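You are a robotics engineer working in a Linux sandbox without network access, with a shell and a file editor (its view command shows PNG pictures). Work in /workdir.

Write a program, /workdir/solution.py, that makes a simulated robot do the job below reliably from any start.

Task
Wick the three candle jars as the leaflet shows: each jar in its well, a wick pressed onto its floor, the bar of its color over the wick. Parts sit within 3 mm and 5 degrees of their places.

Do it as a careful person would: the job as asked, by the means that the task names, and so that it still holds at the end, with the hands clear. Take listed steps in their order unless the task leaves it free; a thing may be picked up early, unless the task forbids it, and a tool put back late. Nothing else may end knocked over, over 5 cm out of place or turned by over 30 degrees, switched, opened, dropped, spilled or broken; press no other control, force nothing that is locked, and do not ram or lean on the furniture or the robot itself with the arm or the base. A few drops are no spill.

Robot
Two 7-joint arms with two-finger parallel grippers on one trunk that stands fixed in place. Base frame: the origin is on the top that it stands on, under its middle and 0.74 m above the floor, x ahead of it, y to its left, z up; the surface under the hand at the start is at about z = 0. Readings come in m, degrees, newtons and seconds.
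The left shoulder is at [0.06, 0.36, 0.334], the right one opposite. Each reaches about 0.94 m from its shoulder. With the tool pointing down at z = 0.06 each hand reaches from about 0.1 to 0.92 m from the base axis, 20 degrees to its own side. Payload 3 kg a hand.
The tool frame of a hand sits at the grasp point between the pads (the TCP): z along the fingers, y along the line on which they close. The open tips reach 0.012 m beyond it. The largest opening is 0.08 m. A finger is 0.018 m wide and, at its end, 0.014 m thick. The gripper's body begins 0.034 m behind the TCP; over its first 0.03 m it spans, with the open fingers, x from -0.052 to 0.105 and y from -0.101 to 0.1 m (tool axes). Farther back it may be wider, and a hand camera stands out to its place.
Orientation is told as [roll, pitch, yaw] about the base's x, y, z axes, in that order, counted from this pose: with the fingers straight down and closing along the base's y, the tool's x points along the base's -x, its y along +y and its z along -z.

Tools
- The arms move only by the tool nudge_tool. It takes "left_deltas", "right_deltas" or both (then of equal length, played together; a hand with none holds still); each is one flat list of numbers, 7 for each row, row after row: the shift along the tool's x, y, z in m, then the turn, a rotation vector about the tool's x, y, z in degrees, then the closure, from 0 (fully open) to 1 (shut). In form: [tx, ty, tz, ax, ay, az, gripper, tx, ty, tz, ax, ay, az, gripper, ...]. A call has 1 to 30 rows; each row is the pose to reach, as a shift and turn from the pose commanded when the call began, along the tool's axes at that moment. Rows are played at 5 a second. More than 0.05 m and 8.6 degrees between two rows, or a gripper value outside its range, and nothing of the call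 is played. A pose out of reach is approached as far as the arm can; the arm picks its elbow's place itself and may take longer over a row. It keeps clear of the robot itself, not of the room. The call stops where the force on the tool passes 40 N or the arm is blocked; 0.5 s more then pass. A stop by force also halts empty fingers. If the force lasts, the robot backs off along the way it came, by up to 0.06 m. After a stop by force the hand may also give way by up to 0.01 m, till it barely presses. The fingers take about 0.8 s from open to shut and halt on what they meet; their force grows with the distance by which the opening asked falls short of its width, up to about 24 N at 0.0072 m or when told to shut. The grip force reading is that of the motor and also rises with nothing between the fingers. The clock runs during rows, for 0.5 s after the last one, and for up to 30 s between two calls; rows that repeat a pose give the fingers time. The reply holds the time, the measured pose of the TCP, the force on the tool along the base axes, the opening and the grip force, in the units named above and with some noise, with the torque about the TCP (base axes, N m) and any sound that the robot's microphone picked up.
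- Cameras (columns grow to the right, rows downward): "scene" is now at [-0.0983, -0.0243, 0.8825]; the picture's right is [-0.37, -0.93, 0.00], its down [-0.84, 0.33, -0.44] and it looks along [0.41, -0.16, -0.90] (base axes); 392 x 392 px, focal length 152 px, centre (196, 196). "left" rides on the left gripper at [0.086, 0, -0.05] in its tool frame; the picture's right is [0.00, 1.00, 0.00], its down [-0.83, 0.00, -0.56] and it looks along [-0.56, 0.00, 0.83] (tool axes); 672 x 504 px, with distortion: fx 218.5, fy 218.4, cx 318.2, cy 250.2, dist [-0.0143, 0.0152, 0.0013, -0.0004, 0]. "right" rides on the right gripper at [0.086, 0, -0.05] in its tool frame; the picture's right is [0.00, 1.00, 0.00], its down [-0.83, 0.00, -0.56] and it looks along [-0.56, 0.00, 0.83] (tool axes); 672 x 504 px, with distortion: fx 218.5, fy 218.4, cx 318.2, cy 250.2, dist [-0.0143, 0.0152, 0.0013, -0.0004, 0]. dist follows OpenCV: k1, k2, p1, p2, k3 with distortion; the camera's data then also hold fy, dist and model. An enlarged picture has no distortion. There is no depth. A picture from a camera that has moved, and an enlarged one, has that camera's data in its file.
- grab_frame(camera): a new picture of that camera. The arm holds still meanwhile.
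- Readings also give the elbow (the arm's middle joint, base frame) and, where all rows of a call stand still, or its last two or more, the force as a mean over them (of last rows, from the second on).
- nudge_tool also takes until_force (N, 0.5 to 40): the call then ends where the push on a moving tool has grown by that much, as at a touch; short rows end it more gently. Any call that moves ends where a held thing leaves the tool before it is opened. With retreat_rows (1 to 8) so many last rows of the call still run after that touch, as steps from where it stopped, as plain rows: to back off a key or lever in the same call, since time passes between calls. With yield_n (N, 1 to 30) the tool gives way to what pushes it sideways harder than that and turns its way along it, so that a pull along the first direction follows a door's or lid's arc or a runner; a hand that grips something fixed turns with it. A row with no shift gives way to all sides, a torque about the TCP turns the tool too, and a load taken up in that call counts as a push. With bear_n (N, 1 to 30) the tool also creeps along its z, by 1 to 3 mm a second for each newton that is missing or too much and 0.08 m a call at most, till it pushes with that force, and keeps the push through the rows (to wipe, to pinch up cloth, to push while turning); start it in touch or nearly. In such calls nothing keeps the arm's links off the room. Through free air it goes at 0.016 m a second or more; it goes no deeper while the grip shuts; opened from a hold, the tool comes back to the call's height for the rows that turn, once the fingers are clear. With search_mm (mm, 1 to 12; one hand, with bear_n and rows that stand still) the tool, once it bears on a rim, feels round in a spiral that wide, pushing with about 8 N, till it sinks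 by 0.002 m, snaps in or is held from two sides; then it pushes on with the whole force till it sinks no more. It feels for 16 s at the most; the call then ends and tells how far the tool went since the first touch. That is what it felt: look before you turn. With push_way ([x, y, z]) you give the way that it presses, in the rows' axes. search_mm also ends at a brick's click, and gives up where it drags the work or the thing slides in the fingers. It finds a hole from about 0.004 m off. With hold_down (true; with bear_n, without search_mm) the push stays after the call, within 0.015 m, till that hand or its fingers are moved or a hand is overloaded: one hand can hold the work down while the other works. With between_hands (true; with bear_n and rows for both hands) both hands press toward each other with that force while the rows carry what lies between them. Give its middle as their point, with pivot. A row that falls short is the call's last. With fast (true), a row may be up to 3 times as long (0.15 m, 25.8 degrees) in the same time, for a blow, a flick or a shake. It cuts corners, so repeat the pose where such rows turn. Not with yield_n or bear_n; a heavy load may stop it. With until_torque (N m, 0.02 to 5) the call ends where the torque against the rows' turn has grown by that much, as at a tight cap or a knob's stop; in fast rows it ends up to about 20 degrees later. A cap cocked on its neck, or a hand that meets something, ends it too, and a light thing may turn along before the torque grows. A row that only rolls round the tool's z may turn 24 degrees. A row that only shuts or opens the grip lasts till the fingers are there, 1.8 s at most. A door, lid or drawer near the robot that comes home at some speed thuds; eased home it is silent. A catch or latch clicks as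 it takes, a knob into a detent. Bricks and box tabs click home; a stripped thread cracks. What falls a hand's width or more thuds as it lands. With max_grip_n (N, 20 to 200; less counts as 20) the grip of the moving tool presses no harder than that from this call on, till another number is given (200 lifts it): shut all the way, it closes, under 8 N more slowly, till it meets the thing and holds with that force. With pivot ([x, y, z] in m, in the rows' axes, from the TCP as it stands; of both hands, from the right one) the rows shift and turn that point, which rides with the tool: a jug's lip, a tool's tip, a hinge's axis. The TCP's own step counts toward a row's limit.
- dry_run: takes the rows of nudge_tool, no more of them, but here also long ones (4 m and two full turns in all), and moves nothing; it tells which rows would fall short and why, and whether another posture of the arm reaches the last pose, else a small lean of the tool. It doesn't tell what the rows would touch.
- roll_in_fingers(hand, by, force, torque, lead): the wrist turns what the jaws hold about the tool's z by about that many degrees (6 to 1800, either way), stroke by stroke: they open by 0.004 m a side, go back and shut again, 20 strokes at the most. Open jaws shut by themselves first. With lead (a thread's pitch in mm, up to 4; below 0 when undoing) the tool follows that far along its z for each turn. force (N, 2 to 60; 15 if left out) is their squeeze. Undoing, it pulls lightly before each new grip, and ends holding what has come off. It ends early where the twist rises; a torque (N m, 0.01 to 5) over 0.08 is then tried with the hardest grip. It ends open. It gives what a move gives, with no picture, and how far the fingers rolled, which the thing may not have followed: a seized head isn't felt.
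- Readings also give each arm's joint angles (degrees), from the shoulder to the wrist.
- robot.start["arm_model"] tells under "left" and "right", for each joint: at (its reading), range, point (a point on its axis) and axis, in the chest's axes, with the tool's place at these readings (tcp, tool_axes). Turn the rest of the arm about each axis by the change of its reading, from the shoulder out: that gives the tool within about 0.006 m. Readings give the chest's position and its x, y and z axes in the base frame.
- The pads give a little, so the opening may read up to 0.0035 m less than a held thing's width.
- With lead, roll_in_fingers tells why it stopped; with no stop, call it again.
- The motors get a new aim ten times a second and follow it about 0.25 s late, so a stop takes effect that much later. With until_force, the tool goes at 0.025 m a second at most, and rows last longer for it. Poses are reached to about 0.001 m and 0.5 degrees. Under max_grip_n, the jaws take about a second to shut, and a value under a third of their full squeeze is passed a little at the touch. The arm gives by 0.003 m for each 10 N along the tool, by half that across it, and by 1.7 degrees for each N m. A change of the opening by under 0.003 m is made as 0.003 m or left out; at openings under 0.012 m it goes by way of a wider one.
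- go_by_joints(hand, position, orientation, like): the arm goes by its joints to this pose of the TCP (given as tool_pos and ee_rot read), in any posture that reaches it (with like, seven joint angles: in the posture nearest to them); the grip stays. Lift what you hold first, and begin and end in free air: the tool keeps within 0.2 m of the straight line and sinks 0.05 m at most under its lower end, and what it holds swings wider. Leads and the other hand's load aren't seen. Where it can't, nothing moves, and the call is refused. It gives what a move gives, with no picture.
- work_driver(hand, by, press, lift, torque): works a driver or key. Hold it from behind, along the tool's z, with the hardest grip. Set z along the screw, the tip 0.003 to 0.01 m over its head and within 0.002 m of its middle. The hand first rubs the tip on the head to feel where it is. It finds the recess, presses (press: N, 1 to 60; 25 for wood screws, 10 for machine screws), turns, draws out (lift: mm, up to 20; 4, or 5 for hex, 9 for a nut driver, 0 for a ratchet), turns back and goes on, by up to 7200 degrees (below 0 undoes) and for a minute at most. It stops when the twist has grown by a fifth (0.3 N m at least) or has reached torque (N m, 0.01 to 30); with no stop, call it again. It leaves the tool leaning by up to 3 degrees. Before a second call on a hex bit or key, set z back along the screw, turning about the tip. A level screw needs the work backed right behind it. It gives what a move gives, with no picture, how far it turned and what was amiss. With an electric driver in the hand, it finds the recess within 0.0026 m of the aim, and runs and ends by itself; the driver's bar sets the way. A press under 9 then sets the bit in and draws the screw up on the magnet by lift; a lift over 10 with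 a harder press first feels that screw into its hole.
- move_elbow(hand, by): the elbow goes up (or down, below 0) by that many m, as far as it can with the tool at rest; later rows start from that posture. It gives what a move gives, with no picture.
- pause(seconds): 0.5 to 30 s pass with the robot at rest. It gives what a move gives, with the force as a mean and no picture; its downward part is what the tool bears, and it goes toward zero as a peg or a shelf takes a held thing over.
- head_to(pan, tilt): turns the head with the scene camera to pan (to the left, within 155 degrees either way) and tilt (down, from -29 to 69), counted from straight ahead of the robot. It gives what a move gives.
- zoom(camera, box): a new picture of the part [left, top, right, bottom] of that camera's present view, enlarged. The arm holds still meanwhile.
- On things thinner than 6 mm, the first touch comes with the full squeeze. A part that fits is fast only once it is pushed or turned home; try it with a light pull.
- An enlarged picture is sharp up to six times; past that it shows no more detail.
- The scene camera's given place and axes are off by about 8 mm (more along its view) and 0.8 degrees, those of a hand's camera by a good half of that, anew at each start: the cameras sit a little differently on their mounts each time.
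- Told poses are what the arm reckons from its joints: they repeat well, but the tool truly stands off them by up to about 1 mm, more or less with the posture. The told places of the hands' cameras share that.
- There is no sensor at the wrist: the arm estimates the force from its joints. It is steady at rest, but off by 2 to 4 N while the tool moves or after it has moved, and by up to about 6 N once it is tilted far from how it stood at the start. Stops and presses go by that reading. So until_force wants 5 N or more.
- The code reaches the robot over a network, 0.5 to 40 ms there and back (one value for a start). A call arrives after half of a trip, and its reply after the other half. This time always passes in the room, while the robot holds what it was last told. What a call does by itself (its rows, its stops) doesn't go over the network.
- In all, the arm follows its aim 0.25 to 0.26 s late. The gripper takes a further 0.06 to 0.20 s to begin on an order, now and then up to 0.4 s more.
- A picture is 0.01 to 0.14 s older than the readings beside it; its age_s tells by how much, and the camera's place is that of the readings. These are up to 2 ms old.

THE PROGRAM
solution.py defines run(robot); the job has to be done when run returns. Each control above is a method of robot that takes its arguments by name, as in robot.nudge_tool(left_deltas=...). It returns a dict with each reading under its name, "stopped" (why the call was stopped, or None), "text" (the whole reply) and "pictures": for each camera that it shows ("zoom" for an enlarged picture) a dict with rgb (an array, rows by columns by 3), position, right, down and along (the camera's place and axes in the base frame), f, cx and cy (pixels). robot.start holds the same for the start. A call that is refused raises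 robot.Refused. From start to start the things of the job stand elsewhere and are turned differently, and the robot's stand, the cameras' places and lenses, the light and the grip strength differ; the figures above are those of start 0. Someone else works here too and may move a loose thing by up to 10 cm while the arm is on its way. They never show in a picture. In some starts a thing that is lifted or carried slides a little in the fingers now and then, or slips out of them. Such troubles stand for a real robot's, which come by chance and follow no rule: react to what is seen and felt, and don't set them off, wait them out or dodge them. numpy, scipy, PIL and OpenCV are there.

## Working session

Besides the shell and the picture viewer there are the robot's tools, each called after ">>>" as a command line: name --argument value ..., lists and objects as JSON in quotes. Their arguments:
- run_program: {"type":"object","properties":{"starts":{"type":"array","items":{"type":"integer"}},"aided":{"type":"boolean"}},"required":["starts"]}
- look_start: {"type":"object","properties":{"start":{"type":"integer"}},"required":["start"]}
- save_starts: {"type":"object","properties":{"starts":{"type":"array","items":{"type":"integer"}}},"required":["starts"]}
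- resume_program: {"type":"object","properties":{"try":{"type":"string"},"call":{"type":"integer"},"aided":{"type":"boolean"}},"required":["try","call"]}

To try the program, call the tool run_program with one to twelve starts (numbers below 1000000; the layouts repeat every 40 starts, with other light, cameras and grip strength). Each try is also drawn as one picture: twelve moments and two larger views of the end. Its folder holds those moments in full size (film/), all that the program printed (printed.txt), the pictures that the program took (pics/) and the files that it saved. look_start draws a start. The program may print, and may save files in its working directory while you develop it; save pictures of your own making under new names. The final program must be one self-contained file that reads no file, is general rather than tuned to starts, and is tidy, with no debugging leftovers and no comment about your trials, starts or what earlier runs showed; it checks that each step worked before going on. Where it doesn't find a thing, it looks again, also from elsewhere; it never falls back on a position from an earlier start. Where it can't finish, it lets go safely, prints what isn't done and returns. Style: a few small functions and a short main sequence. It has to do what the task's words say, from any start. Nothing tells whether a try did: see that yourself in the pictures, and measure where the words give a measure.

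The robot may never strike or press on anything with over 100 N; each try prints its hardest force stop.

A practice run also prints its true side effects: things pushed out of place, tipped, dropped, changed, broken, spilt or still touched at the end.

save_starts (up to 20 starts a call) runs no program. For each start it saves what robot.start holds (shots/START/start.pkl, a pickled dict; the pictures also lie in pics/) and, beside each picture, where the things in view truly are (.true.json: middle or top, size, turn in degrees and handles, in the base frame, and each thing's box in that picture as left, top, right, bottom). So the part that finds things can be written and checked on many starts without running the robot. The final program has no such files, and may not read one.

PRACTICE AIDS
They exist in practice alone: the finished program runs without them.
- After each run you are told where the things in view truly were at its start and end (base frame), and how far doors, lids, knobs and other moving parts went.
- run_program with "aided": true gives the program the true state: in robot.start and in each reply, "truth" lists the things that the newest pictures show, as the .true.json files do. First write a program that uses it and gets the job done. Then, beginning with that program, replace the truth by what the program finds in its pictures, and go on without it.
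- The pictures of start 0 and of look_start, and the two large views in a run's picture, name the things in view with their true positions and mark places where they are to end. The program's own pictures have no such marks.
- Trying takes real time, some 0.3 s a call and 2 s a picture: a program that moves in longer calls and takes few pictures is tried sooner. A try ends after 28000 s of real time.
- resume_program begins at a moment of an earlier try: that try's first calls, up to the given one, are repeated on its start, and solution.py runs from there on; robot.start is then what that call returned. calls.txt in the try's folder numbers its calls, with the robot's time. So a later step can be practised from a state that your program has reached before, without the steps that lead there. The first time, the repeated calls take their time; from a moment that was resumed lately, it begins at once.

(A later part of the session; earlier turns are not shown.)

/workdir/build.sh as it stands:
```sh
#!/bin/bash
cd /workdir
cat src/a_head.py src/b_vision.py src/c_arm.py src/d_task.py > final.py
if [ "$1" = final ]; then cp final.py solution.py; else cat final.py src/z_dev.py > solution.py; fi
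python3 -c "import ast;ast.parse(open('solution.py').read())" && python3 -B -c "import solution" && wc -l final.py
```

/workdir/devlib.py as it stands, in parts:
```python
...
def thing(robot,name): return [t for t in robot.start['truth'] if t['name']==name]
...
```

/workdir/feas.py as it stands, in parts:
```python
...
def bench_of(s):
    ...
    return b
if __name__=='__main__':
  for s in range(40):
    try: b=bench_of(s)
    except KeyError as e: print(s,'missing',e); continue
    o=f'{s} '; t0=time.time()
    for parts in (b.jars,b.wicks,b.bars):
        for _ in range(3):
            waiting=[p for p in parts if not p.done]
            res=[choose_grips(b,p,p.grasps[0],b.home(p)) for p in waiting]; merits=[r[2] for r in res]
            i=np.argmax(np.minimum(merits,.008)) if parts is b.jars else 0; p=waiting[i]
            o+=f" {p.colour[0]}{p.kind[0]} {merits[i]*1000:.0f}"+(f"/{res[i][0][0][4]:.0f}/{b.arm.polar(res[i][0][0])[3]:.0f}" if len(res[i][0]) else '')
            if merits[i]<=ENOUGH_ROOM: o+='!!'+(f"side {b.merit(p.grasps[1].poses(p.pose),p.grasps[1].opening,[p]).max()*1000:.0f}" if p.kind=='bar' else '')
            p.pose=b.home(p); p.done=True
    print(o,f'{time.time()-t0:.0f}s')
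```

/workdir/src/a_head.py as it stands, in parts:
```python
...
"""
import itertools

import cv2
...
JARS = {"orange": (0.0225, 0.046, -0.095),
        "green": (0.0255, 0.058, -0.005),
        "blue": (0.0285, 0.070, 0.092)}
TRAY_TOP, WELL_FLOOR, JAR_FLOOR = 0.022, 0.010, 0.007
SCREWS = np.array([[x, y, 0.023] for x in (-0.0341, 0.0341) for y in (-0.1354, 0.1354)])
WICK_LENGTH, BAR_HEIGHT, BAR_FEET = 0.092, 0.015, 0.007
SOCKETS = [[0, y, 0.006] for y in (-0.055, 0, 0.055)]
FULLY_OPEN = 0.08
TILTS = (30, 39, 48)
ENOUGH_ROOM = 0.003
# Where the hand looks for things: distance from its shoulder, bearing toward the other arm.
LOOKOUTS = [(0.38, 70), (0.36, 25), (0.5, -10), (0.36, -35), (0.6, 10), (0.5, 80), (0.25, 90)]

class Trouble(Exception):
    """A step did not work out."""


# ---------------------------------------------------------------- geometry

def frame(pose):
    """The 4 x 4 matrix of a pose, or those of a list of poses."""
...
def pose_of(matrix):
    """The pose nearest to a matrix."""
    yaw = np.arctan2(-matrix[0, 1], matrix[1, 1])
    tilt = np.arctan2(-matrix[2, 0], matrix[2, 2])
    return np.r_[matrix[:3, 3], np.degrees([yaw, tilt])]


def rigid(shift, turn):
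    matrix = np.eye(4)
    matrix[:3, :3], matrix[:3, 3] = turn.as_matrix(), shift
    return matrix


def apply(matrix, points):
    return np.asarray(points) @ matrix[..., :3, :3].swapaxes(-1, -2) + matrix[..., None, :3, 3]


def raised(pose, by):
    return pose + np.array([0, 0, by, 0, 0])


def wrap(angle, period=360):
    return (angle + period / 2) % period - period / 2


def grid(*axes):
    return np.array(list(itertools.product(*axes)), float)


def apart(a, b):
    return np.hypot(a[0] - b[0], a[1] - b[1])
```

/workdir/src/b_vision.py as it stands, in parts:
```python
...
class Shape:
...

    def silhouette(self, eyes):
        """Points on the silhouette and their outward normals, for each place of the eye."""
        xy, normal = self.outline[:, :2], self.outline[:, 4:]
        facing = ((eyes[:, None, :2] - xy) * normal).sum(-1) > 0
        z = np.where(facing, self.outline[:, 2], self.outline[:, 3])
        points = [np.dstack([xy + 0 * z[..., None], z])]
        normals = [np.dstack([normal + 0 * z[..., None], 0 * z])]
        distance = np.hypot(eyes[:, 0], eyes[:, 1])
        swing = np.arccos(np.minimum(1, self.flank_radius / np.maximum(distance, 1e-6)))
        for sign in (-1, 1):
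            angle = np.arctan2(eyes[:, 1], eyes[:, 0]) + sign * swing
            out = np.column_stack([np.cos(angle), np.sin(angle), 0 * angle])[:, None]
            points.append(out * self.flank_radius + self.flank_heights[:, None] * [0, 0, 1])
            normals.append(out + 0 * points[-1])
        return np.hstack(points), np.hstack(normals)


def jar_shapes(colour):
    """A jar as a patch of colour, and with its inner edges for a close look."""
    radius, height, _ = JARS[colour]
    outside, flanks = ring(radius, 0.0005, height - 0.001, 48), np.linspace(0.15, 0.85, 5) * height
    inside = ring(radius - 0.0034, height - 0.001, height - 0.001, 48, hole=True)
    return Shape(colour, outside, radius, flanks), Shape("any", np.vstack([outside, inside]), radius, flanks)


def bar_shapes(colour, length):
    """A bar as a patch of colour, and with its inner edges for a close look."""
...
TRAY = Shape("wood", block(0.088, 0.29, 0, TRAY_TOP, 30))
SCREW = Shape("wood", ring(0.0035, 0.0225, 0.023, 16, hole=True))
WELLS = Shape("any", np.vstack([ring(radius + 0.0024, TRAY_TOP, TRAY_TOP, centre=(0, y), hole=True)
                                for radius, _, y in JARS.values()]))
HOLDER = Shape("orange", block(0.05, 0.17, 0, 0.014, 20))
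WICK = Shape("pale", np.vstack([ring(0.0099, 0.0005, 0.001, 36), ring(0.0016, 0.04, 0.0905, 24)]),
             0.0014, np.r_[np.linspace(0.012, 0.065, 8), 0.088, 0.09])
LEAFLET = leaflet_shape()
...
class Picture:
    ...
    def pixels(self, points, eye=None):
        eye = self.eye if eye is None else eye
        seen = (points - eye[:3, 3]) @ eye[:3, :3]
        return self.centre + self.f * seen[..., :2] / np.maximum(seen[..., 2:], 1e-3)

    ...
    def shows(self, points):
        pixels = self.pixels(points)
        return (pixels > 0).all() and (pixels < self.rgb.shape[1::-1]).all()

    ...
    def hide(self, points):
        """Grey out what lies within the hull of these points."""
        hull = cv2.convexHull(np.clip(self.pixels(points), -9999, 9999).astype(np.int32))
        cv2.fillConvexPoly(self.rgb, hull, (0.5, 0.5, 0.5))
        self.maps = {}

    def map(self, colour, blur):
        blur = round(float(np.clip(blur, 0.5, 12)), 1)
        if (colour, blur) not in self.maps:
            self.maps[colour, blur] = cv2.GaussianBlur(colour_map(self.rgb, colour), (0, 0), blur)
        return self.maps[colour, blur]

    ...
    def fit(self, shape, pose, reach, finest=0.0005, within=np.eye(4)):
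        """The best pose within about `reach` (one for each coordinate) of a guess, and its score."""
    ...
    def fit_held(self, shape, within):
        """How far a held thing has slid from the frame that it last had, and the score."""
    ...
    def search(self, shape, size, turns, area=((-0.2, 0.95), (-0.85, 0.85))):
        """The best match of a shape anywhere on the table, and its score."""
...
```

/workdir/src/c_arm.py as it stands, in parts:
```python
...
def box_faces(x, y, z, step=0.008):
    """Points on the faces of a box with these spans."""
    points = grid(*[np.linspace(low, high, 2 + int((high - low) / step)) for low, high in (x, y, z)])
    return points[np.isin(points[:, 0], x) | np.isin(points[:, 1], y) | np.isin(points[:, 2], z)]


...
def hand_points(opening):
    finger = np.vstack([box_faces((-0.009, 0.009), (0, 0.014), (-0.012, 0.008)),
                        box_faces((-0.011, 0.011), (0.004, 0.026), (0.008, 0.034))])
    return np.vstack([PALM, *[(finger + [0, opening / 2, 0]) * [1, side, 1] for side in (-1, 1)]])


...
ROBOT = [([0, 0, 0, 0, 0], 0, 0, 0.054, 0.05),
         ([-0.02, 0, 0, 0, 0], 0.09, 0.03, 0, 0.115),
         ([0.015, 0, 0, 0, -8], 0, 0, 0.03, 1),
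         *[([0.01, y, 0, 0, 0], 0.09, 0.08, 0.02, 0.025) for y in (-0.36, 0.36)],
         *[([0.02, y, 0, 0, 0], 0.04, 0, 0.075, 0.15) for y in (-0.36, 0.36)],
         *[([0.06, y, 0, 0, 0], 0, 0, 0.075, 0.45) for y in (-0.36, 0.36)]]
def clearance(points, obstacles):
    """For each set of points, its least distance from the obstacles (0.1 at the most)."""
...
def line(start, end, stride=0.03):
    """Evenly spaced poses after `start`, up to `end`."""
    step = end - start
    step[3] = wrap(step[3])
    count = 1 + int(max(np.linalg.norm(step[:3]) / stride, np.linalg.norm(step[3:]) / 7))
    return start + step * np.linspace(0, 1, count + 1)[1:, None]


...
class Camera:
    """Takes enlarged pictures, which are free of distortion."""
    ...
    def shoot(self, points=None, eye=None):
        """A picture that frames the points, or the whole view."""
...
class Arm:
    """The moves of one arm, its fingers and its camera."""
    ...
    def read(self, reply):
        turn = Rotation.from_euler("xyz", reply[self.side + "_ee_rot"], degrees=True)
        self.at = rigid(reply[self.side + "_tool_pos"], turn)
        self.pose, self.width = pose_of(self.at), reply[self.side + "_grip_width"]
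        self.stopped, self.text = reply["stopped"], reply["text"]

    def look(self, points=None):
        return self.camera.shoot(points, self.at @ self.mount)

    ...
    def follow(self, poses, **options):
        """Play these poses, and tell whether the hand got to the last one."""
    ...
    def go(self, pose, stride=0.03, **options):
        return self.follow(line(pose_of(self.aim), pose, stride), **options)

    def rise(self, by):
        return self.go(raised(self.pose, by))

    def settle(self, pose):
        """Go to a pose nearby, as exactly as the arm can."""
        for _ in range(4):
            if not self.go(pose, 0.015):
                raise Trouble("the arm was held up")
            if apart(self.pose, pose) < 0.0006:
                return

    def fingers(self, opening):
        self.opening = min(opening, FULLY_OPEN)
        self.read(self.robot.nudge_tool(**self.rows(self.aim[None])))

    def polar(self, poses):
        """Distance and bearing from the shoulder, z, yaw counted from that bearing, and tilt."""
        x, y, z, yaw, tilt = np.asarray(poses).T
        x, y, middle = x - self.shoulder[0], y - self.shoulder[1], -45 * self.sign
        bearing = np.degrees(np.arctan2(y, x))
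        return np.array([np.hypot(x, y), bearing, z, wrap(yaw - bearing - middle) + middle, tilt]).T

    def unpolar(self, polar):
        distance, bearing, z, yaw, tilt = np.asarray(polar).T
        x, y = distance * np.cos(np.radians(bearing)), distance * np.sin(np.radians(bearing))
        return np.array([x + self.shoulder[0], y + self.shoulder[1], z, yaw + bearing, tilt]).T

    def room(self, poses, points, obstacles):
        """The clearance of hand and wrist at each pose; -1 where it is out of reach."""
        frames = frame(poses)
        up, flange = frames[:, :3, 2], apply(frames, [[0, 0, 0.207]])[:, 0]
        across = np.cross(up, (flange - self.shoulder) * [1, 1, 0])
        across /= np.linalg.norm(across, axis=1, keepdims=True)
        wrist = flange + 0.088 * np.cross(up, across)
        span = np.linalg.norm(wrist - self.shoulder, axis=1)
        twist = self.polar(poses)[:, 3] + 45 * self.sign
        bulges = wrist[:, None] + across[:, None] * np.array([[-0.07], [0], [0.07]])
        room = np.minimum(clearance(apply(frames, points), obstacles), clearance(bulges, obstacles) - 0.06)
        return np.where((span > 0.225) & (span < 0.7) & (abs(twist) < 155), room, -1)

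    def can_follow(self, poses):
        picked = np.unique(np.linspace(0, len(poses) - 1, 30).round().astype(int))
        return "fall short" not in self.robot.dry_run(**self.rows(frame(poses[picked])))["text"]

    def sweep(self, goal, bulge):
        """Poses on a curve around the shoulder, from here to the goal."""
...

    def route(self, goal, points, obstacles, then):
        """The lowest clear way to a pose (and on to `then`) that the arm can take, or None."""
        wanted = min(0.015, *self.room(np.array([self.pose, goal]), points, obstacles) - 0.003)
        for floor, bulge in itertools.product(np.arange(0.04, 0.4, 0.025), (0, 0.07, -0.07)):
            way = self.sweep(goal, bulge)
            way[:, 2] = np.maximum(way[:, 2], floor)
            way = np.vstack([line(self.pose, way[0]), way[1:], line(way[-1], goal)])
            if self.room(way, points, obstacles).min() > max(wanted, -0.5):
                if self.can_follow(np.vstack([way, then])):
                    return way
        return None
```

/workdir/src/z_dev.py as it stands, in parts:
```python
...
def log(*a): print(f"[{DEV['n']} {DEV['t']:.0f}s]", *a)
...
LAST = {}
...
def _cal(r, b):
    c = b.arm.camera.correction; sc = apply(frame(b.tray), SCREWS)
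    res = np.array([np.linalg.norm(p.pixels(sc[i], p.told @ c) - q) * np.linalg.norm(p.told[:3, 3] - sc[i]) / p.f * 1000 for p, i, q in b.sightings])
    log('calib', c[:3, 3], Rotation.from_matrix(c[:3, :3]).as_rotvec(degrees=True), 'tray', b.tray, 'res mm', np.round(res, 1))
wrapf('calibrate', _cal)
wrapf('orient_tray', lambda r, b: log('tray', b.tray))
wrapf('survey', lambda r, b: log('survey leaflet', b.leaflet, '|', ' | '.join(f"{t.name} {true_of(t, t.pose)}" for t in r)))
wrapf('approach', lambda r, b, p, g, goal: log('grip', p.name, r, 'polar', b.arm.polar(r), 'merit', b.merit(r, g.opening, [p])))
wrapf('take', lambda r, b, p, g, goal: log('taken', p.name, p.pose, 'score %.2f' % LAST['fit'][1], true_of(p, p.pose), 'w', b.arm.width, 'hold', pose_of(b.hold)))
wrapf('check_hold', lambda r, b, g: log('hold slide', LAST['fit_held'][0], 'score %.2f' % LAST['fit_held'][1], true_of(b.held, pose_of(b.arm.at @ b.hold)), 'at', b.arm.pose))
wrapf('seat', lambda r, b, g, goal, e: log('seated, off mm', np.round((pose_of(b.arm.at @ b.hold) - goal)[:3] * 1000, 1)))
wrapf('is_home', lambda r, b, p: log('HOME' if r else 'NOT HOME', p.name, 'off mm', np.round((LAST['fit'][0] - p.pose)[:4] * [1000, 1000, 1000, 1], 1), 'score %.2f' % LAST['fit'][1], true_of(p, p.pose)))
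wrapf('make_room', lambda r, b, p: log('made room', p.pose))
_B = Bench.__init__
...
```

```bash
cd /workdir && cat > src/d_task.py <<'EOF'


# ---------------------------------------------------------------- the things

class Grasp:
    """A way to hold a part: the hand's turns and tilts, the TCP's place on it, and its width there."""

    def __init__(self, turns, tilts, behind, height, width, spare=0.016):
        self.turns, self.variants = turns, grid(tilts, behind)
        self.height, self.width, self.opening = height, width, min(width + spare, FULLY_OPEN)

    def poses(self, at):
        """The hand's poses for a part at this pose, by variant and by turn."""
        return np.array([[shifted(at + [0, 0, self.height, turn, 0], behind) + [0, 0, 0, 0, tilt]
                          for turn in self.turns] for tilt, behind in self.variants])


class Thing:
    """A loose thing. A part has a seat in the tray, which it enters from `entry` above."""

    def __init__(self, kind, colour, shapes, footprint, grasps=(), seat=0.0, entry=0.0):
        self.kind, self.colour, self.name = kind, colour, f"{colour} {kind}"
        self.shape, self.detail = shapes
        self.footprint, self.grasps, self.seat, self.entry = footprint, grasps, seat, entry
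        self.is_round = footprint[0] == 0
        self.pose, self.done = None, False

    def corners(self, margin):
        return self.shape.box(self.pose, margin)

    def reach(self, distance, angle):
        return [distance, distance, 0, 0 if self.is_round else angle, 0]


def make_parts(colour):
    """The jar, the wick and the bar that belong together."""
    radius, height, _ = JARS[colour]
    length, wick_foot, bar_foot = 2 * radius + 0.013, WELL_FLOOR + JAR_FLOOR, WELL_FLOOR + height - BAR_FEET
    around, askew = range(0, 360, 15), [side + skew for side in (90, 270) for skew in (-30, -15, 15, 30)]
    low_tilts = (0, 15, *TILTS)
    bar_grasps = [Grasp((0, 180), TILTS, [0.004], 0.018, length, 0.012),
                  Grasp((0, 180), low_tilts, [0.002], 0.018, length, 0.012),
                  Grasp((90, 270), low_tilts, [0.004, -0.012, 0.02], 0.018, 0.02),
                  Grasp(askew, low_tilts, [0.004], 0.018, 0.02, 0.028)]
    return (Thing("jar", colour, jar_shapes(colour), (0, 0, radius),
                  [Grasp(around, (21, *TILTS), [0], height - 0.01, 2 * radius)], WELL_FLOOR, TRAY_TOP - WELL_FLOOR),
            Thing("wick", colour, (WICK, WICK), (0, 0, 0.005),
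                  [Grasp(around, TILTS, [0], WICK_LENGTH - 0.01, 0.003)], wick_foot, height - JAR_FLOOR),
            Thing("bar", colour, bar_shapes(colour, length), (0.01, length / 2, 0),
                  bar_grasps, bar_foot, wick_foot + WICK_LENGTH - bar_foot))


class Bench:
    """The working arm, and what is known of the table."""

    def __init__(self, robot):
        self.robot, self.arm, self.tray, self.leaflet = robot, None, None, None
        self.jars, self.wicks, self.bars = zip(*map(make_parts, JARS))
        self.parts = self.jars + self.wicks + self.bars
        self.holder = Thing("holder", "wick", (HOLDER, HOLDER), (0.025, 0.085, 0))
        self.sightings = []
        self.held, self.hold = None, None

    def home(self, part):
        return shifted(raised(self.tray, part.seat), 0, JARS[part.colour][2])

    def filled(self):
        """The bench as it will be once the jars and wicks are set."""
        later = copy.copy(self)
        later.parts = [*map(copy.copy, self.jars + self.wicks), *self.bars]
        for part in later.parts[:-len(self.bars)]:
            part.pose, part.done = self.home(part), True
        return later

    def obstacles(self, without=()):
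        things = [thing for thing in [self.holder, *self.parts] if thing not in [*without, self.held]]
        found = [(thing.pose, *thing.footprint, thing.shape.height) for thing in things if thing.pose is not None]
        unseen = [(np.zeros(5), 1, 1, 0, 0.1)] if len(found) < len(things) else []
        leaflet = [(shifted(self.leaflet, foot) + [0, 0, -0.005, 0, lean], 0.012, 0.208, 0.005, length)
                   for foot, lean, length in ((0.012, 30, 0.31), (0.18, -9, 0.272))]
        return [*ROBOT, *leaflet, (self.tray, 0.044, 0.145, 0, TRAY_TOP), *found, *unseen]

    def merit(self, poses, opening, without=()):
        """The clearance at each pose, a little less where the arm is strained."""
        flat = poses.reshape(-1, 5)
        room = self.arm.room(flat, hand_points(opening), self.obstacles(without))
        return (np.minimum(room, 0.014) * self.arm.ease(flat)).reshape(poses.shape[:-1])

    def travel(self, goals, above=0.0):
        """Go `above` the first of these poses that a way leads to, and tell which it was."""
        points = hand_points(self.arm.opening)
        if self.held:
            points = np.vstack([points, apply(self.hold, box_faces(*self.held.shape.corners[[0, -1]].T))])
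        for goal in goals[:20]:
            way = self.arm.route(raised(goal, above), points, self.obstacles(), goal)
            if way is not None:
                if not self.arm.follow(way):
                    raise Trouble(f"the arm was held up on its way ({self.arm.stopped})")
                return goal
        raise NoRoom("the arm finds no clear way")

    def overlook(self, spot, height, turn=0):
        """Bring the hand's camera over a spot, with the hand turned from its bearing by about `turn`."""
        facing = np.array([*spot[:2], height, self.arm.polar(spot)[1] + turn, 0])
        choices = grid([0, 0.03, 0.07, 0.12], [0, -20, 20, -45, 45, -80, 80], TILTS[:2])
        poses = np.array([shifted(facing + [0, 0, up, aside, tilt], 0.04 + height / 3) for up, aside, tilt in choices])
        clear = self.arm.room(poses, hand_points(self.arm.opening), self.obstacles()) > 0.025
        self.travel(poses[clear][np.argsort(np.abs(choices[clear]) @ [600, 1, 3])])


# ---------------------------------------------------------------- finding

def choose_arm(bench):
    """Find tray and leaflet with the head's camera; take the arm at the tray and park the other."""
    camera, area = Camera(bench.robot, "scene"), ((0.1, 0.7), (-0.5, 0.5))
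    table = grid(*area, [0])
    for pan in (None, 0, -30, 30):
        if pan is not None:
            bench.robot.head_to(pan=pan, tilt=60)
        eye = camera.shoot().told
        bench.tray, score = camera.shoot(table, eye).search(TRAY, 0.08, range(0, 180, 6), area)
        if score > 0.35:
            break
    else:
        raise Trouble("the tray is not to be seen")
    side, other = ("left", "right") if bench.tray[1] > 0 else ("right", "left")
    bench.arm, idle = Arm(bench.robot, side), Arm(bench.robot, other)
    idle.go(np.r_[idle.pose[:2], 0.45, idle.pose[3:]])
    idle.go(np.array([0.33, 0.2 * idle.sign, 0.55, 0, 0]))
    bench.leaflet, score = camera.shoot(table, eye).leaflet()
    if score < 0.3:
        raise Trouble("the leaflet is not to be seen")


def sight_screws(bench, along, height, turn, doubt):
    """Look at the tray, whose place is known within `doubt`, and note where its screws show."""
    bench.overlook(shifted(bench.tray, 0, along), height, turn)
    picture = bench.arm.look(TRAY.box(bench.tray, doubt))
    tray, _ = picture.fit(TRAY, bench.tray, [doubt, doubt, 0, 150 * doubt, 0], 0.001)
    for index, screw in enumerate(apply(frame(tray), SCREWS)):
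        pose, score = picture.fit(SCREW, [*screw[:2], 0, 0, 0], [0.003, 0.003, 0, 0, 0], 0.0003)
        if score > 0.45:
            bench.sightings.append((picture, index, picture.pixels(np.r_[pose[:2], screw[2]])))


def calibrate(bench):
    """Work out how the hand's camera truly sits and where the tray is, from the sightings of its screws."""
    def unpack(values):
        return rigid(values[:3], Rotation.from_rotvec(values[3:6])), np.r_[values[6:8], 0, values[8], 0]

    def misses(values):
        correction, tray = unpack(values)
        screws = apply(frame(tray), SCREWS)
        return np.hstack([picture.pixels(screws[index], picture.told @ correction) - pixel
                          for picture, index, pixel in bench.sightings] + [values[:3] * 60, values[3:6] * 40])

    rough = least_squares(misses, np.r_[np.zeros(6), bench.tray[[0, 1, 3]]], x_scale="jac")
    result = least_squares(misses, rough.x, x_scale="jac", loss="soft_l1")
    if len(bench.sightings) < 7 or np.median(abs(result.fun)) > 1.5:
        raise Trouble("the tray's screws could not be measured")
    bench.arm.camera.correction, tray = unpack(result.x)
    bench.leaflet[:2] += tray[:2] - bench.tray[:2]
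    bench.tray = tray


def orient_tray(bench):
    """Turn the tray's pose so that the wells lie in the order of their sizes."""
    bench.overlook(bench.tray, 0.12)
    picture = bench.arm.look(TRAY.box(bench.tray, 0))
    fits = [picture.fit(WELLS, bench.tray + [0, 0, 0, turn, 0], [0.001, 0.001, 0, 0, 0]) for turn in (0, 180)]
    bench.tray[3] = max(fits, key=lambda fit: fit[1])[0][3]


def learn_table(bench):
    """Calibrate the hand's camera on the tray, and find all the parts."""
    for along, turn in ((0, -60), (0, 60), (-0.1, 0), (0.1, 0)):
        sight_screws(bench, along, 0.19, turn, 0.04)
    calibrate(bench)
    find(bench, bench.parts)
    for along in (-0.09, 0.09):
        sight_screws(bench, along, 0.08, 0, 0.004)
    calibrate(bench)
    orient_tray(bench)


def track(thing, picture):
    """Bring a thing's pose up to date with a picture; tell whether the picture shows it."""
    score = 0
    if thing.pose is not None:
        pose, score = picture.fit(thing.shape, thing.pose, thing.reach(0.006, 5))
    if score < 0.6:
        size = 2 * max(thing.footprint[0], thing.footprint[2])
        pose, score = picture.search(thing.shape, size, (0,) if thing.is_round else range(0, 180, 12))
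    if score >= 0.6:
        thing.pose = pose
    return score >= 0.6


def track_wicks(bench, picture):
    """Share out the wicks that stand in the holder among those still to be set."""
    fits = [picture.fit(WICK, [*socket, 0, 0], [0.003, 0.003, 0, 0, 0])
            for socket in apply(frame(bench.holder.pose), SOCKETS)]
    standing = [pose for pose, score in fits if score > 0.55]
    waiting = [wick for wick in bench.wicks if not wick.done]
    if len(standing) < len(waiting):
        return []
    for wick, pose in zip(waiting, sorted(standing, key=lambda pose: apart(pose, bench.tray))):
        wick.pose = pose
    return waiting


def survey(bench):
    """Take a wide picture, bring the loose things up to date with it, and list those it shows."""
    picture, seen = bench.arm.look(), []
    picture.hide(apply(frame(bench.leaflet), LEAFLET.outline[:, :3]))
    if track(bench.holder, picture):
        seen += track_wicks(bench, picture)
        picture.hide(bench.holder.corners(0.002))
    for part in sorted(bench.jars + bench.bars, key=lambda part: not part.done):
        if not part.done and track(part, picture):
            seen.append(part)
        if part.done or part in seen:
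            picture.hide(part.corners(0.002))
    return seen


def find(bench, parts):
    """Look over the table from one place after another, till each of these parts was seen."""
    arm, missing = bench.arm, set(parts)
    tour = arm.unpolar([[distance, -arm.sign * bearing, 0, 0, 0] for distance, bearing in LOOKOUTS])
    for spot in [part.pose for part in parts if part.pose is not None][:1] + list(tour):
        with contextlib.suppress(NoRoom):
            bench.overlook(spot, 0.22)
            missing -= set(survey(bench))
        if not missing:
            return
    raise Trouble("not found: " + ", ".join(part.name for part in missing))


# ---------------------------------------------------------------- handling

def in_the_way(bench, part):
    """The things that do not count as obstacles when a part is set down in the tray."""
    return [part] + [other for other in bench.parts if other.done and part.kind != "jar"]


def grips(bench, part, grasp, goal=None):
    """The poses to grip a part from, so that it can also be set down at the goal; best first, with merits."""
    poses = grasp.poses(part.pose)
    merits = bench.merit(poses, grasp.opening, [part])
    if goal is not None:
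        putting = bench.merit(grasp.poses(goal), grasp.opening, in_the_way(bench, part)).max(1, keepdims=True)
        merits = np.minimum(merits, putting) * 0.9 + np.maximum(merits, putting) * 0.1
    order = np.argsort(-merits.ravel())[:np.sum(merits > ENOUGH_ROOM)]
    return poses.reshape(-1, 5)[order], max(merits.max(), 0)


def nearest(poses, pose):
    misses = poses.reshape(-1, 5) - pose
    misses[:, 3] = wrap(misses[:, 3])
    return pose + misses[np.argmin(abs(misses) @ [500, 500, 0, 1, 1])]


def approach(bench, part, grasp, goal):
    """Hover over a part until a fresh look agrees with the plan; give the pose to grip it from."""
    bench.arm.opening = grasp.opening
    for _ in range(5):
        grip = bench.travel(grips(bench, part, grasp, goal)[0], above=0.06)
        if part not in survey(bench):
            find(bench, [part])
            continue
        grip = nearest(grasp.poses(part.pose), grip)
        if apart(grip, bench.arm.pose) < 0.012 and bench.merit(grip, grasp.opening, [part]) > ENOUGH_ROOM / 2:
            return grip
    raise Trouble(f"the {part.name} does not keep its place")


def take(bench, part, grasp, goal=None):
    """Grip a part and lift it."""
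    arm, grip = bench.arm, approach(bench, part, grasp, goal)
    if not (arm.go(raised(grip, 0.05)) and arm.go(grip, 0.01, until_force=7)):
        raise Trouble(f"the hand met something on its way down to the {part.name}")
    pose, score = arm.look(part.corners(0.008)).fit(part.detail, part.pose, part.reach(0.002, 3), 0.0003)
    if score < 0.55 or apart(pose, part.pose) > 0.004:
        raise Trouble(f"the {part.name} is not between the fingers")
    grip = nearest(grasp.poses(pose), grip)
    arm.settle(grip)
    arm.fingers(0)
    pose[3] = grip[3] + (0 if part.is_round else 90 * round((pose[3] - grip[3]) / 90))
    bench.held, bench.hold, part.pose = part, np.linalg.inv(arm.at) @ frame(pose), pose
    bench.hold[1, 3] = 0
    check_grip(bench, grasp)
    arm.go(raised(grip, 0.03), 0.015)
    check_grip(bench, grasp)


def check_grip(bench, grasp):
    if not -min(0.004, grasp.width / 2) < bench.arm.width - grasp.width < 0.002:
        raise Trouble(f"the {bench.held.name} is not in the fingers")


def check_hold(bench, grasp):
    """See how the held part sits in the fingers now."""
    part, within = bench.held, bench.arm.at @ bench.hold
    part.pose = pose_of(within)
    check_grip(bench, grasp)
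    slide, score = bench.arm.look(part.corners(0.012)).fit_held(part.detail, within)
    if score < 0.5:
        raise Trouble(f"the {part.name} is not to be seen in the fingers")
    bench.hold = bench.hold @ frame(slide)


def holding_at(bench, goal):
    """The hand's pose that has the held part at the goal."""
    return pose_of(frame(goal) @ np.linalg.inv(bench.hold))


def carry(bench, grasp, goal, height):
    """Bring the held part over its goal; give the pose that it is to have there."""
    goals = goal + grid([0], [0], [0], range(0, 360, 15 if bench.held.is_round else 180), [0])
    hands = np.array([holding_at(bench, pose) for pose in goals])
    merits = bench.merit(hands, grasp.opening, in_the_way(bench, bench.held))
    hand = bench.travel(hands[np.argsort(-merits)[:np.sum(merits > 0)]], above=height)
    check_grip(bench, grasp)
    return goals[np.argmin(abs(hands - hand).sum(1))]


def seat(bench, grasp, goal):
    """Lower the held part into its seat, until it is felt to stand there."""
    def hand(height):
        return holding_at(bench, raised(goal, height))

    arm, part = bench.arm, bench.held
    close = 0.01 if part.kind == "wick" else part.entry + 0.004
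    for _ in range(4):
        check_hold(bench, grasp)
        arm.go(hand(part.entry + 0.008))
        arm.go(hand(close), 0.01, until_force=6)
        check_hold(bench, grasp)
        arm.settle(hand(close))
        if arm.go(hand(0.004), 0.004, until_force=7):
            arm.go(hand(-0.005), 0.0015, until_force=6)
            if arm.stopped and (part.kind != "wick" or press(arm)):
                return
        arm.go(hand(part.entry + 0.012))
    raise Trouble(f"the {part.name} does not go home")


def press(arm):
    """Press a wick that touches the floor, until its tab is heard to take."""
    for force in (10, 15, 22):
        if "snap" not in arm.text:
            arm.go(raised(arm.pose, -0.008), 0.0015, until_force=force)
    return "snap" in arm.text


def let_go(bench, rise):
    arm = bench.arm
    if bench.held:
        bench.held.pose = pose_of(arm.at @ bench.hold) * [1, 1, 1, 1, 0]
        arm.fingers(arm.width + 0.013)
    bench.held = None
    arm.go(raised(arm.pose, rise), 0.015)


def is_home(bench, part):
    """Whether a close picture shows the part within its tolerance."""
    home = bench.home(part)
    picture = bench.arm.look(part.shape.box(home, 0.01))
    part.pose, score = picture.fit(part.detail, home, part.reach(0.002, 3), 0.0003)
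    return score > 0.55 and apart(part.pose, home) < 0.003 and abs(part.pose[3] - home[3]) < 5


def set_part(bench, part):
    """Take a part, seat it in the tray and see that it is there."""
    grasp, home = part.grasps[0], bench.home(part)
    take(bench, part, grasp, home)
    seat(bench, grasp, carry(bench, grasp, home, part.entry + 0.016))
    let_go(bench, part.entry + 0.012 if part.kind == "bar" else 0.05)
    part.done = is_home(bench, part)
    if not part.done:
        raise Trouble(f"the {part.name} is not in its place")


def free_spots(bench, bar):
    """Poses on the open table where the fingers can get at the bar's ends, nearest first."""
    arm, later, ends = bench.arm, bench.filled(), bar.grasps[0]
    spots = arm.unpolar(grid(np.arange(0.3, 0.56, 0.035), np.arange(-30, 90, 6) * -arm.sign, [0], [-45, 0, 45], [0]))
    room = clearance(apply(frame(spots), box_faces(*bar.shape.corners[[0, -1]].T)), bench.obstacles([bar]))
    for spot in sorted(spots[room > 0.035], key=lambda spot: apart(spot, bar.pose)):
        if later.merit(ends.poses(spot), ends.opening, [bar]).max() > 0.011:
            yield spot


def lay_out(bench, bar):
    """Take a hemmed-in bar any way that there is room for, and lay it down in the open."""
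    for grasp in sorted(bar.grasps[1:], key=lambda grasp: -grips(bench, bar, grasp)[1] / (1 + len(grasp.turns) / 50)):
        with contextlib.suppress(NoRoom):
            take(bench, bar, grasp)
            break
    else:
        raise NoRoom(f"there is no room to take the {bar.name}")
    for spot in itertools.islice(free_spots(bench, bar), 40):
        with contextlib.suppress(NoRoom):
            goal = carry(bench, grasp, spot, 0.03)
            bench.arm.go(holding_at(bench, raised(goal, -0.005)), 0.003, until_force=6)
            return let_go(bench, 0.06)
    raise Trouble(f"there is no room to lay the {bar.name} down")


def recover(bench):
    """After a mishap: set down what is still held, and get the hand clear."""
    if bench.held and bench.arm.width > 0.0015:
        bench.arm.go(raised(bench.arm.pose, -0.2), 0.004, until_force=6)
    let_go(bench, 0.06)


def free_hemmed_bars(bench):
    """Lay out the bars that could hardly be taken once the tray is filled."""
    for bar in bench.bars:
        now, later = (max(grips(state, bar, grasp)[1] for grasp in bar.grasps) for state in (bench, bench.filled()))
        if later < 0.007 and now > later + 0.001:
            try:
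                lay_out(bench, bar)
            except Trouble:
                recover(bench)


def set_all(bench, parts):
    """Bring each of these parts to its place, with fresh tries after a mishap."""
    def ease(part):
        return min(grips(bench, part, part.grasps[0], bench.home(part))[1], 0.007)

    for _ in range(len(parts) + 6):
        waiting = [part for part in parts if not part.done]
        if not waiting:
            return
        part = max(waiting, key=ease) if parts is bench.jars else waiting[0]
        try:
            try:
                set_part(bench, part)
            except NoRoom:
                if part.kind != "bar" or bench.held:
                    raise
                lay_out(bench, part)
        except Trouble as trouble:
            print(f"Trying again: {trouble}.")
            recover(bench)
            find(bench, [part])
    if not all(part.done for part in parts):
        raise Trouble("too many mishaps")


def run(robot):
    bench = Bench(robot)
    try:
        choose_arm(bench)
        learn_table(bench)
        free_hemmed_bars(bench)
        for parts in (bench.jars, bench.wicks, bench.bars):
            set_all(bench, parts)
        bench.overlook(bench.tray, 0.25)
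        print("All three jars are wicked.")
    except (Trouble, robot.Refused) as trouble:
        print(f"Stopped: {trouble}. Not done:", ", ".join(part.name for part in bench.parts if not part.done))
        if bench.arm:
            recover(bench)
EOF
python3 - <<'EOF'
s=open('/workdir/src/a_head.py').read()
s=s.replace("import itertools\n","import contextlib\nimport copy\nimport itertools\n")
s=s.replace("LOOKOUTS = [(0.38, 70), (0.36, 25), (0.5, -10), (0.36, -35), (0.6, 10), (0.5, 80), (0.25, 90)]","LOOKOUTS = [(0.26, 75), (0.3, 20), (0.48, -10), (0.28, -40), (0.58, 10), (0.42, 70), (0.2, 110)]")
s=s.replace('''    """A step did not work out."""
''','''    """A step did not work out."""


class NoRoom(Trouble):
    """The hand has no clear way to where it is wanted."""
''')
s=s.replace('''def wrap(''','''def shifted(pose, ahead, aside=0.0):
    """A pose moved on the level, along and across its yaw."""
    cos, sin = np.cos(np.radians(pose[3])), np.sin(np.radians(pose[3]))
    return pose + np.array([ahead * cos - aside * sin, ahead * sin + aside * cos, 0, 0, 0])


def wrap(''')
open('/workdir/src/a_head.py','w').write(s)
s=open('/workdir/src/b_vision.py').read()
s=s.replace('''    def silhouette(''','''    def box(self, pose, margin):
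        """The corners of the box around the shape at a pose."""
        return apply(frame(pose), self.corners + margin * np.sign(self.corners - self.corners.mean(0)))

    def silhouette(''')
open('/workdir/src/b_vision.py','w').write(s)
s=open('/workdir/src/c_arm.py').read()
old=s[s.index("    def room("):s.index("    def can_follow(")]
new='''    def wrists(self, frames):
        """For each frame of the hand, points along the wrist's axis, and its distance from the shoulder."""
        up, flange = frames[:, :3, 2], apply(frames, [[0, 0, 0.207]])[:, 0]
        across = np.cross(up, (flange - self.shoulder) * [1, 1, 0])
        across /= np.linalg.norm(across, axis=1, keepdims=True)
        wrist = flange + 0.088 * np.cross(up, across)
        return (wrist[:, None] + across[:, None] * np.array([[-0.07], [0], [0.07]]),
                np.linalg.norm(wrist - self.shoulder, axis=1))

    def room(self, poses, points, obstacles):
        """The clearance of hand and wrist at each pose; -1 where it is out of reach."""
        frames = frame(poses)
        wrists, span = self.wrists(frames)
        room = np.minimum(clearance(apply(frames, points), obstacles), clearance(wrists, obstacles) - 0.06)
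        twist = self.polar(poses)[:, 3] + 45 * self.sign
        return np.where((span > 0.18) & (span < 0.7) & (abs(twist) < 155), room, -1)

    def ease(self, poses):
        """1 for a pose that the arm takes with ease; less for a twisted wrist, a folded or stretched arm."""
        span, twist = self.wrists(frame(poses))[1], self.polar(poses)[:, 3]
        strain = ((twist / 100) ** 2 + abs(poses[:, 4] - TILTS[0]) / 15
                  + np.maximum(0.23 - span, 0) / 0.012 + np.maximum(span - 0.65, 0) / 0.025)
        return 1 / (1 + 0.1 * strain)

'''
s=s.replace(old,new)
old=s[s.index("    def route("):]
new='''    def ways(self, goal, points, obstacles):
        """Clear ways to a pose, the low ones first."""
        wanted = min(0.015, *self.room(np.array([self.pose, goal]), points, obstacles) - 0.003)
        lowest = min(self.pose[2], goal[2])
        for floor, bulge in itertools.product(np.arange(lowest, 0.42, 0.025), (0, 0.07, -0.07)):
            way = self.sweep(goal, bulge)
            way[:, 2] = np.maximum(way[:, 2], floor)
            way = np.vstack([line(self.pose, way[0]), way[1:], line(way[-1], goal)])
            if self.room(way, points, obstacles).min() > max(wanted, -0.5):
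                yield way

    def route(self, goal, points, obstacles, then):
        """A clear way to a pose that the arm can take, and go on from to `then`; or None."""
        ways = itertools.islice(self.ways(goal, points, obstacles), 0, 12, 2)
        return next((way for way in ways if self.can_follow(np.vstack([way, then]))), None)
'''
s=s.replace(old,new)
s=s.replace('''    def rise(self, by):
        return self.go(raised(self.pose, by))

''','')
open('/workdir/src/c_arm.py','w').write(s)
s=open('/workdir/src/z_dev.py').read()
s=s.replace("lambda r, b, p, g, goal: log('taken'","lambda r, b, p, g, *_: log('taken'").replace("lambda r, b, g, goal, e: log('seated","lambda r, b, g, goal: log('seated").replace("make_room","lay_out")
s=s.replace("np.round((LAST['fit'][0] - p.pose)[:4]","np.round((p.pose - b.home(p))[:4]").replace("log('survey leaflet', b.leaflet, '|', ","log('survey', b.arm.pose[:3], ").replace("'tray', b.tray, 'res mm'","'tray', b.tray, 'leaflet', b.leaflet, 'res mm'")
s=s.replace("""f"err {np.round((mid - t['centre']) * 1000, 1)} " + ('' if th.is_round else f"yaw {wrap(pose[3] - t['yaw'] - 90, 180):.1f} ") + f"truetilt {t['tilt']}\"""","""f"e{np.round((mid - t['centre']) * 1000, 1)}" + ('' if th.is_round else f"y{wrap(pose[3] - t['yaw'] - 90, 180):.1f}") + (f" TILT {t['tilt']}" if t['tilt'] else '')""")
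open('/workdir/src/z_dev.py','w').write(s)
s=open('/workdir/feas.py').read()
s=s[:s.index("if __name__")]+'''if __name__=='__main__':
  for s in range(40):
    try: b=bench_of(s)
    except KeyError as e: print(s,'missing',e); continue
    o=f'{s} '; b0=bench_of(s)
    for parts in (b.jars,b.wicks,b.bars):
        for _ in range(3):
            waiting=[p for p in parts if not p.done]
            res=[grips(b,p,p.grasps[0],b.home(p)) for p in waiting]; merits=[r[1] for r in res]
            i=np.argmax(np.minimum(merits,.007)) if parts is b.jars else 0; p=waiting[i]
            if merits[i]<.006:
                o+=f" {p.colour[0]}{p.kind[0]} {merits[i]*1000:.0f}"
                if p.kind=='bar': o+=f" late {[round(grips(b,p,g)[1]*1000) for g in p.grasps[1:]]} early {[round(grips(b0,b0.bars[b.bars.index(p)],g)[1]*1000) for g in p.grasps[1:]]}"
            p.pose=b.home(p); p.done=True
    print(o)
'''
open('/workdir/feas.py','w').write(s)
EOF
./build.sh && python3 feas.py
```

```text
970 final.py
0  gb 0 late [5, 13, 13] early [10, 12, 13]
1  ob 0 late [13, 14, 14] early [13, 14, 14] gb 0 late [0, 10, 7] early [0, 10, 7] bb 1 late [0, 14, 14] early [0, 10, 14]
2 
3 
4  ob 5 late [4, 10, 9] early [4, 10, 9] gb 0 late [0, 9, 12] early [1, 10, 12]
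5  oj 6 gb 5 late [4, 14, 14] early [0, 14, 14]
6 missing 'wick holder'
7 
8  ob 6 late [10, 13, 12] early [7, 12, 12]
9  gb 3 late [12, 13, 14] early [12, 13, 14]
10 
11  ob 5 late [8, 12, 14] early [8, 12, 12]
12 missing 'wick holder'
13  bb 1 late [0, 0, 0] early [0, 0, 0]
14 
15  bb 6 late [4, 0, 0] early [0, 0, 0]
16 
17  ob 0 late [0, 14, 14] early [1, 13, 14] gb 0 late [8, 10, 4] early [8, 10, 4]
18 
19 
20  gb 0 late [0, 0, 0] early [0, 9, 9]
21  ob 1 late [12, 14, 14] early [12, 14, 14]
22 
23 missing 'wick holder'
24  gb 0 late [0, 14, 13] early [0, 14, 13]
25  ob 4 late [3, 13, 13] early [11, 10, 13]
26 
27  gb 0 late [11, 13, 13] early [11, 13, 13] bb 0 late [1, 13, 14] early [0, 13, 11]
28 
29  gb 0 late [0, 14, 14] early [0, 14, 14] bb 0 late [1, 13, 14] early [1, 11, 14]
30  ob 0 late [0, 14, 14] early [1, 2, 9]
31 
32 
33  bb 0 late [5, 13, 14] early [14, 13, 14]
34  gb 0 late [0, 7, 13] early [0, 7, 13]
35  ob 1 late [12, 0, 13] early [12, 0, 6] bb 0 late [2, 13, 13] early [2, 13, 13]
36  ob 0 late [0, 0, 0] early [0, 0, 0]
37 
38  bb 0 late [0, 14, 13] early [0, 11, 13]
39 
```

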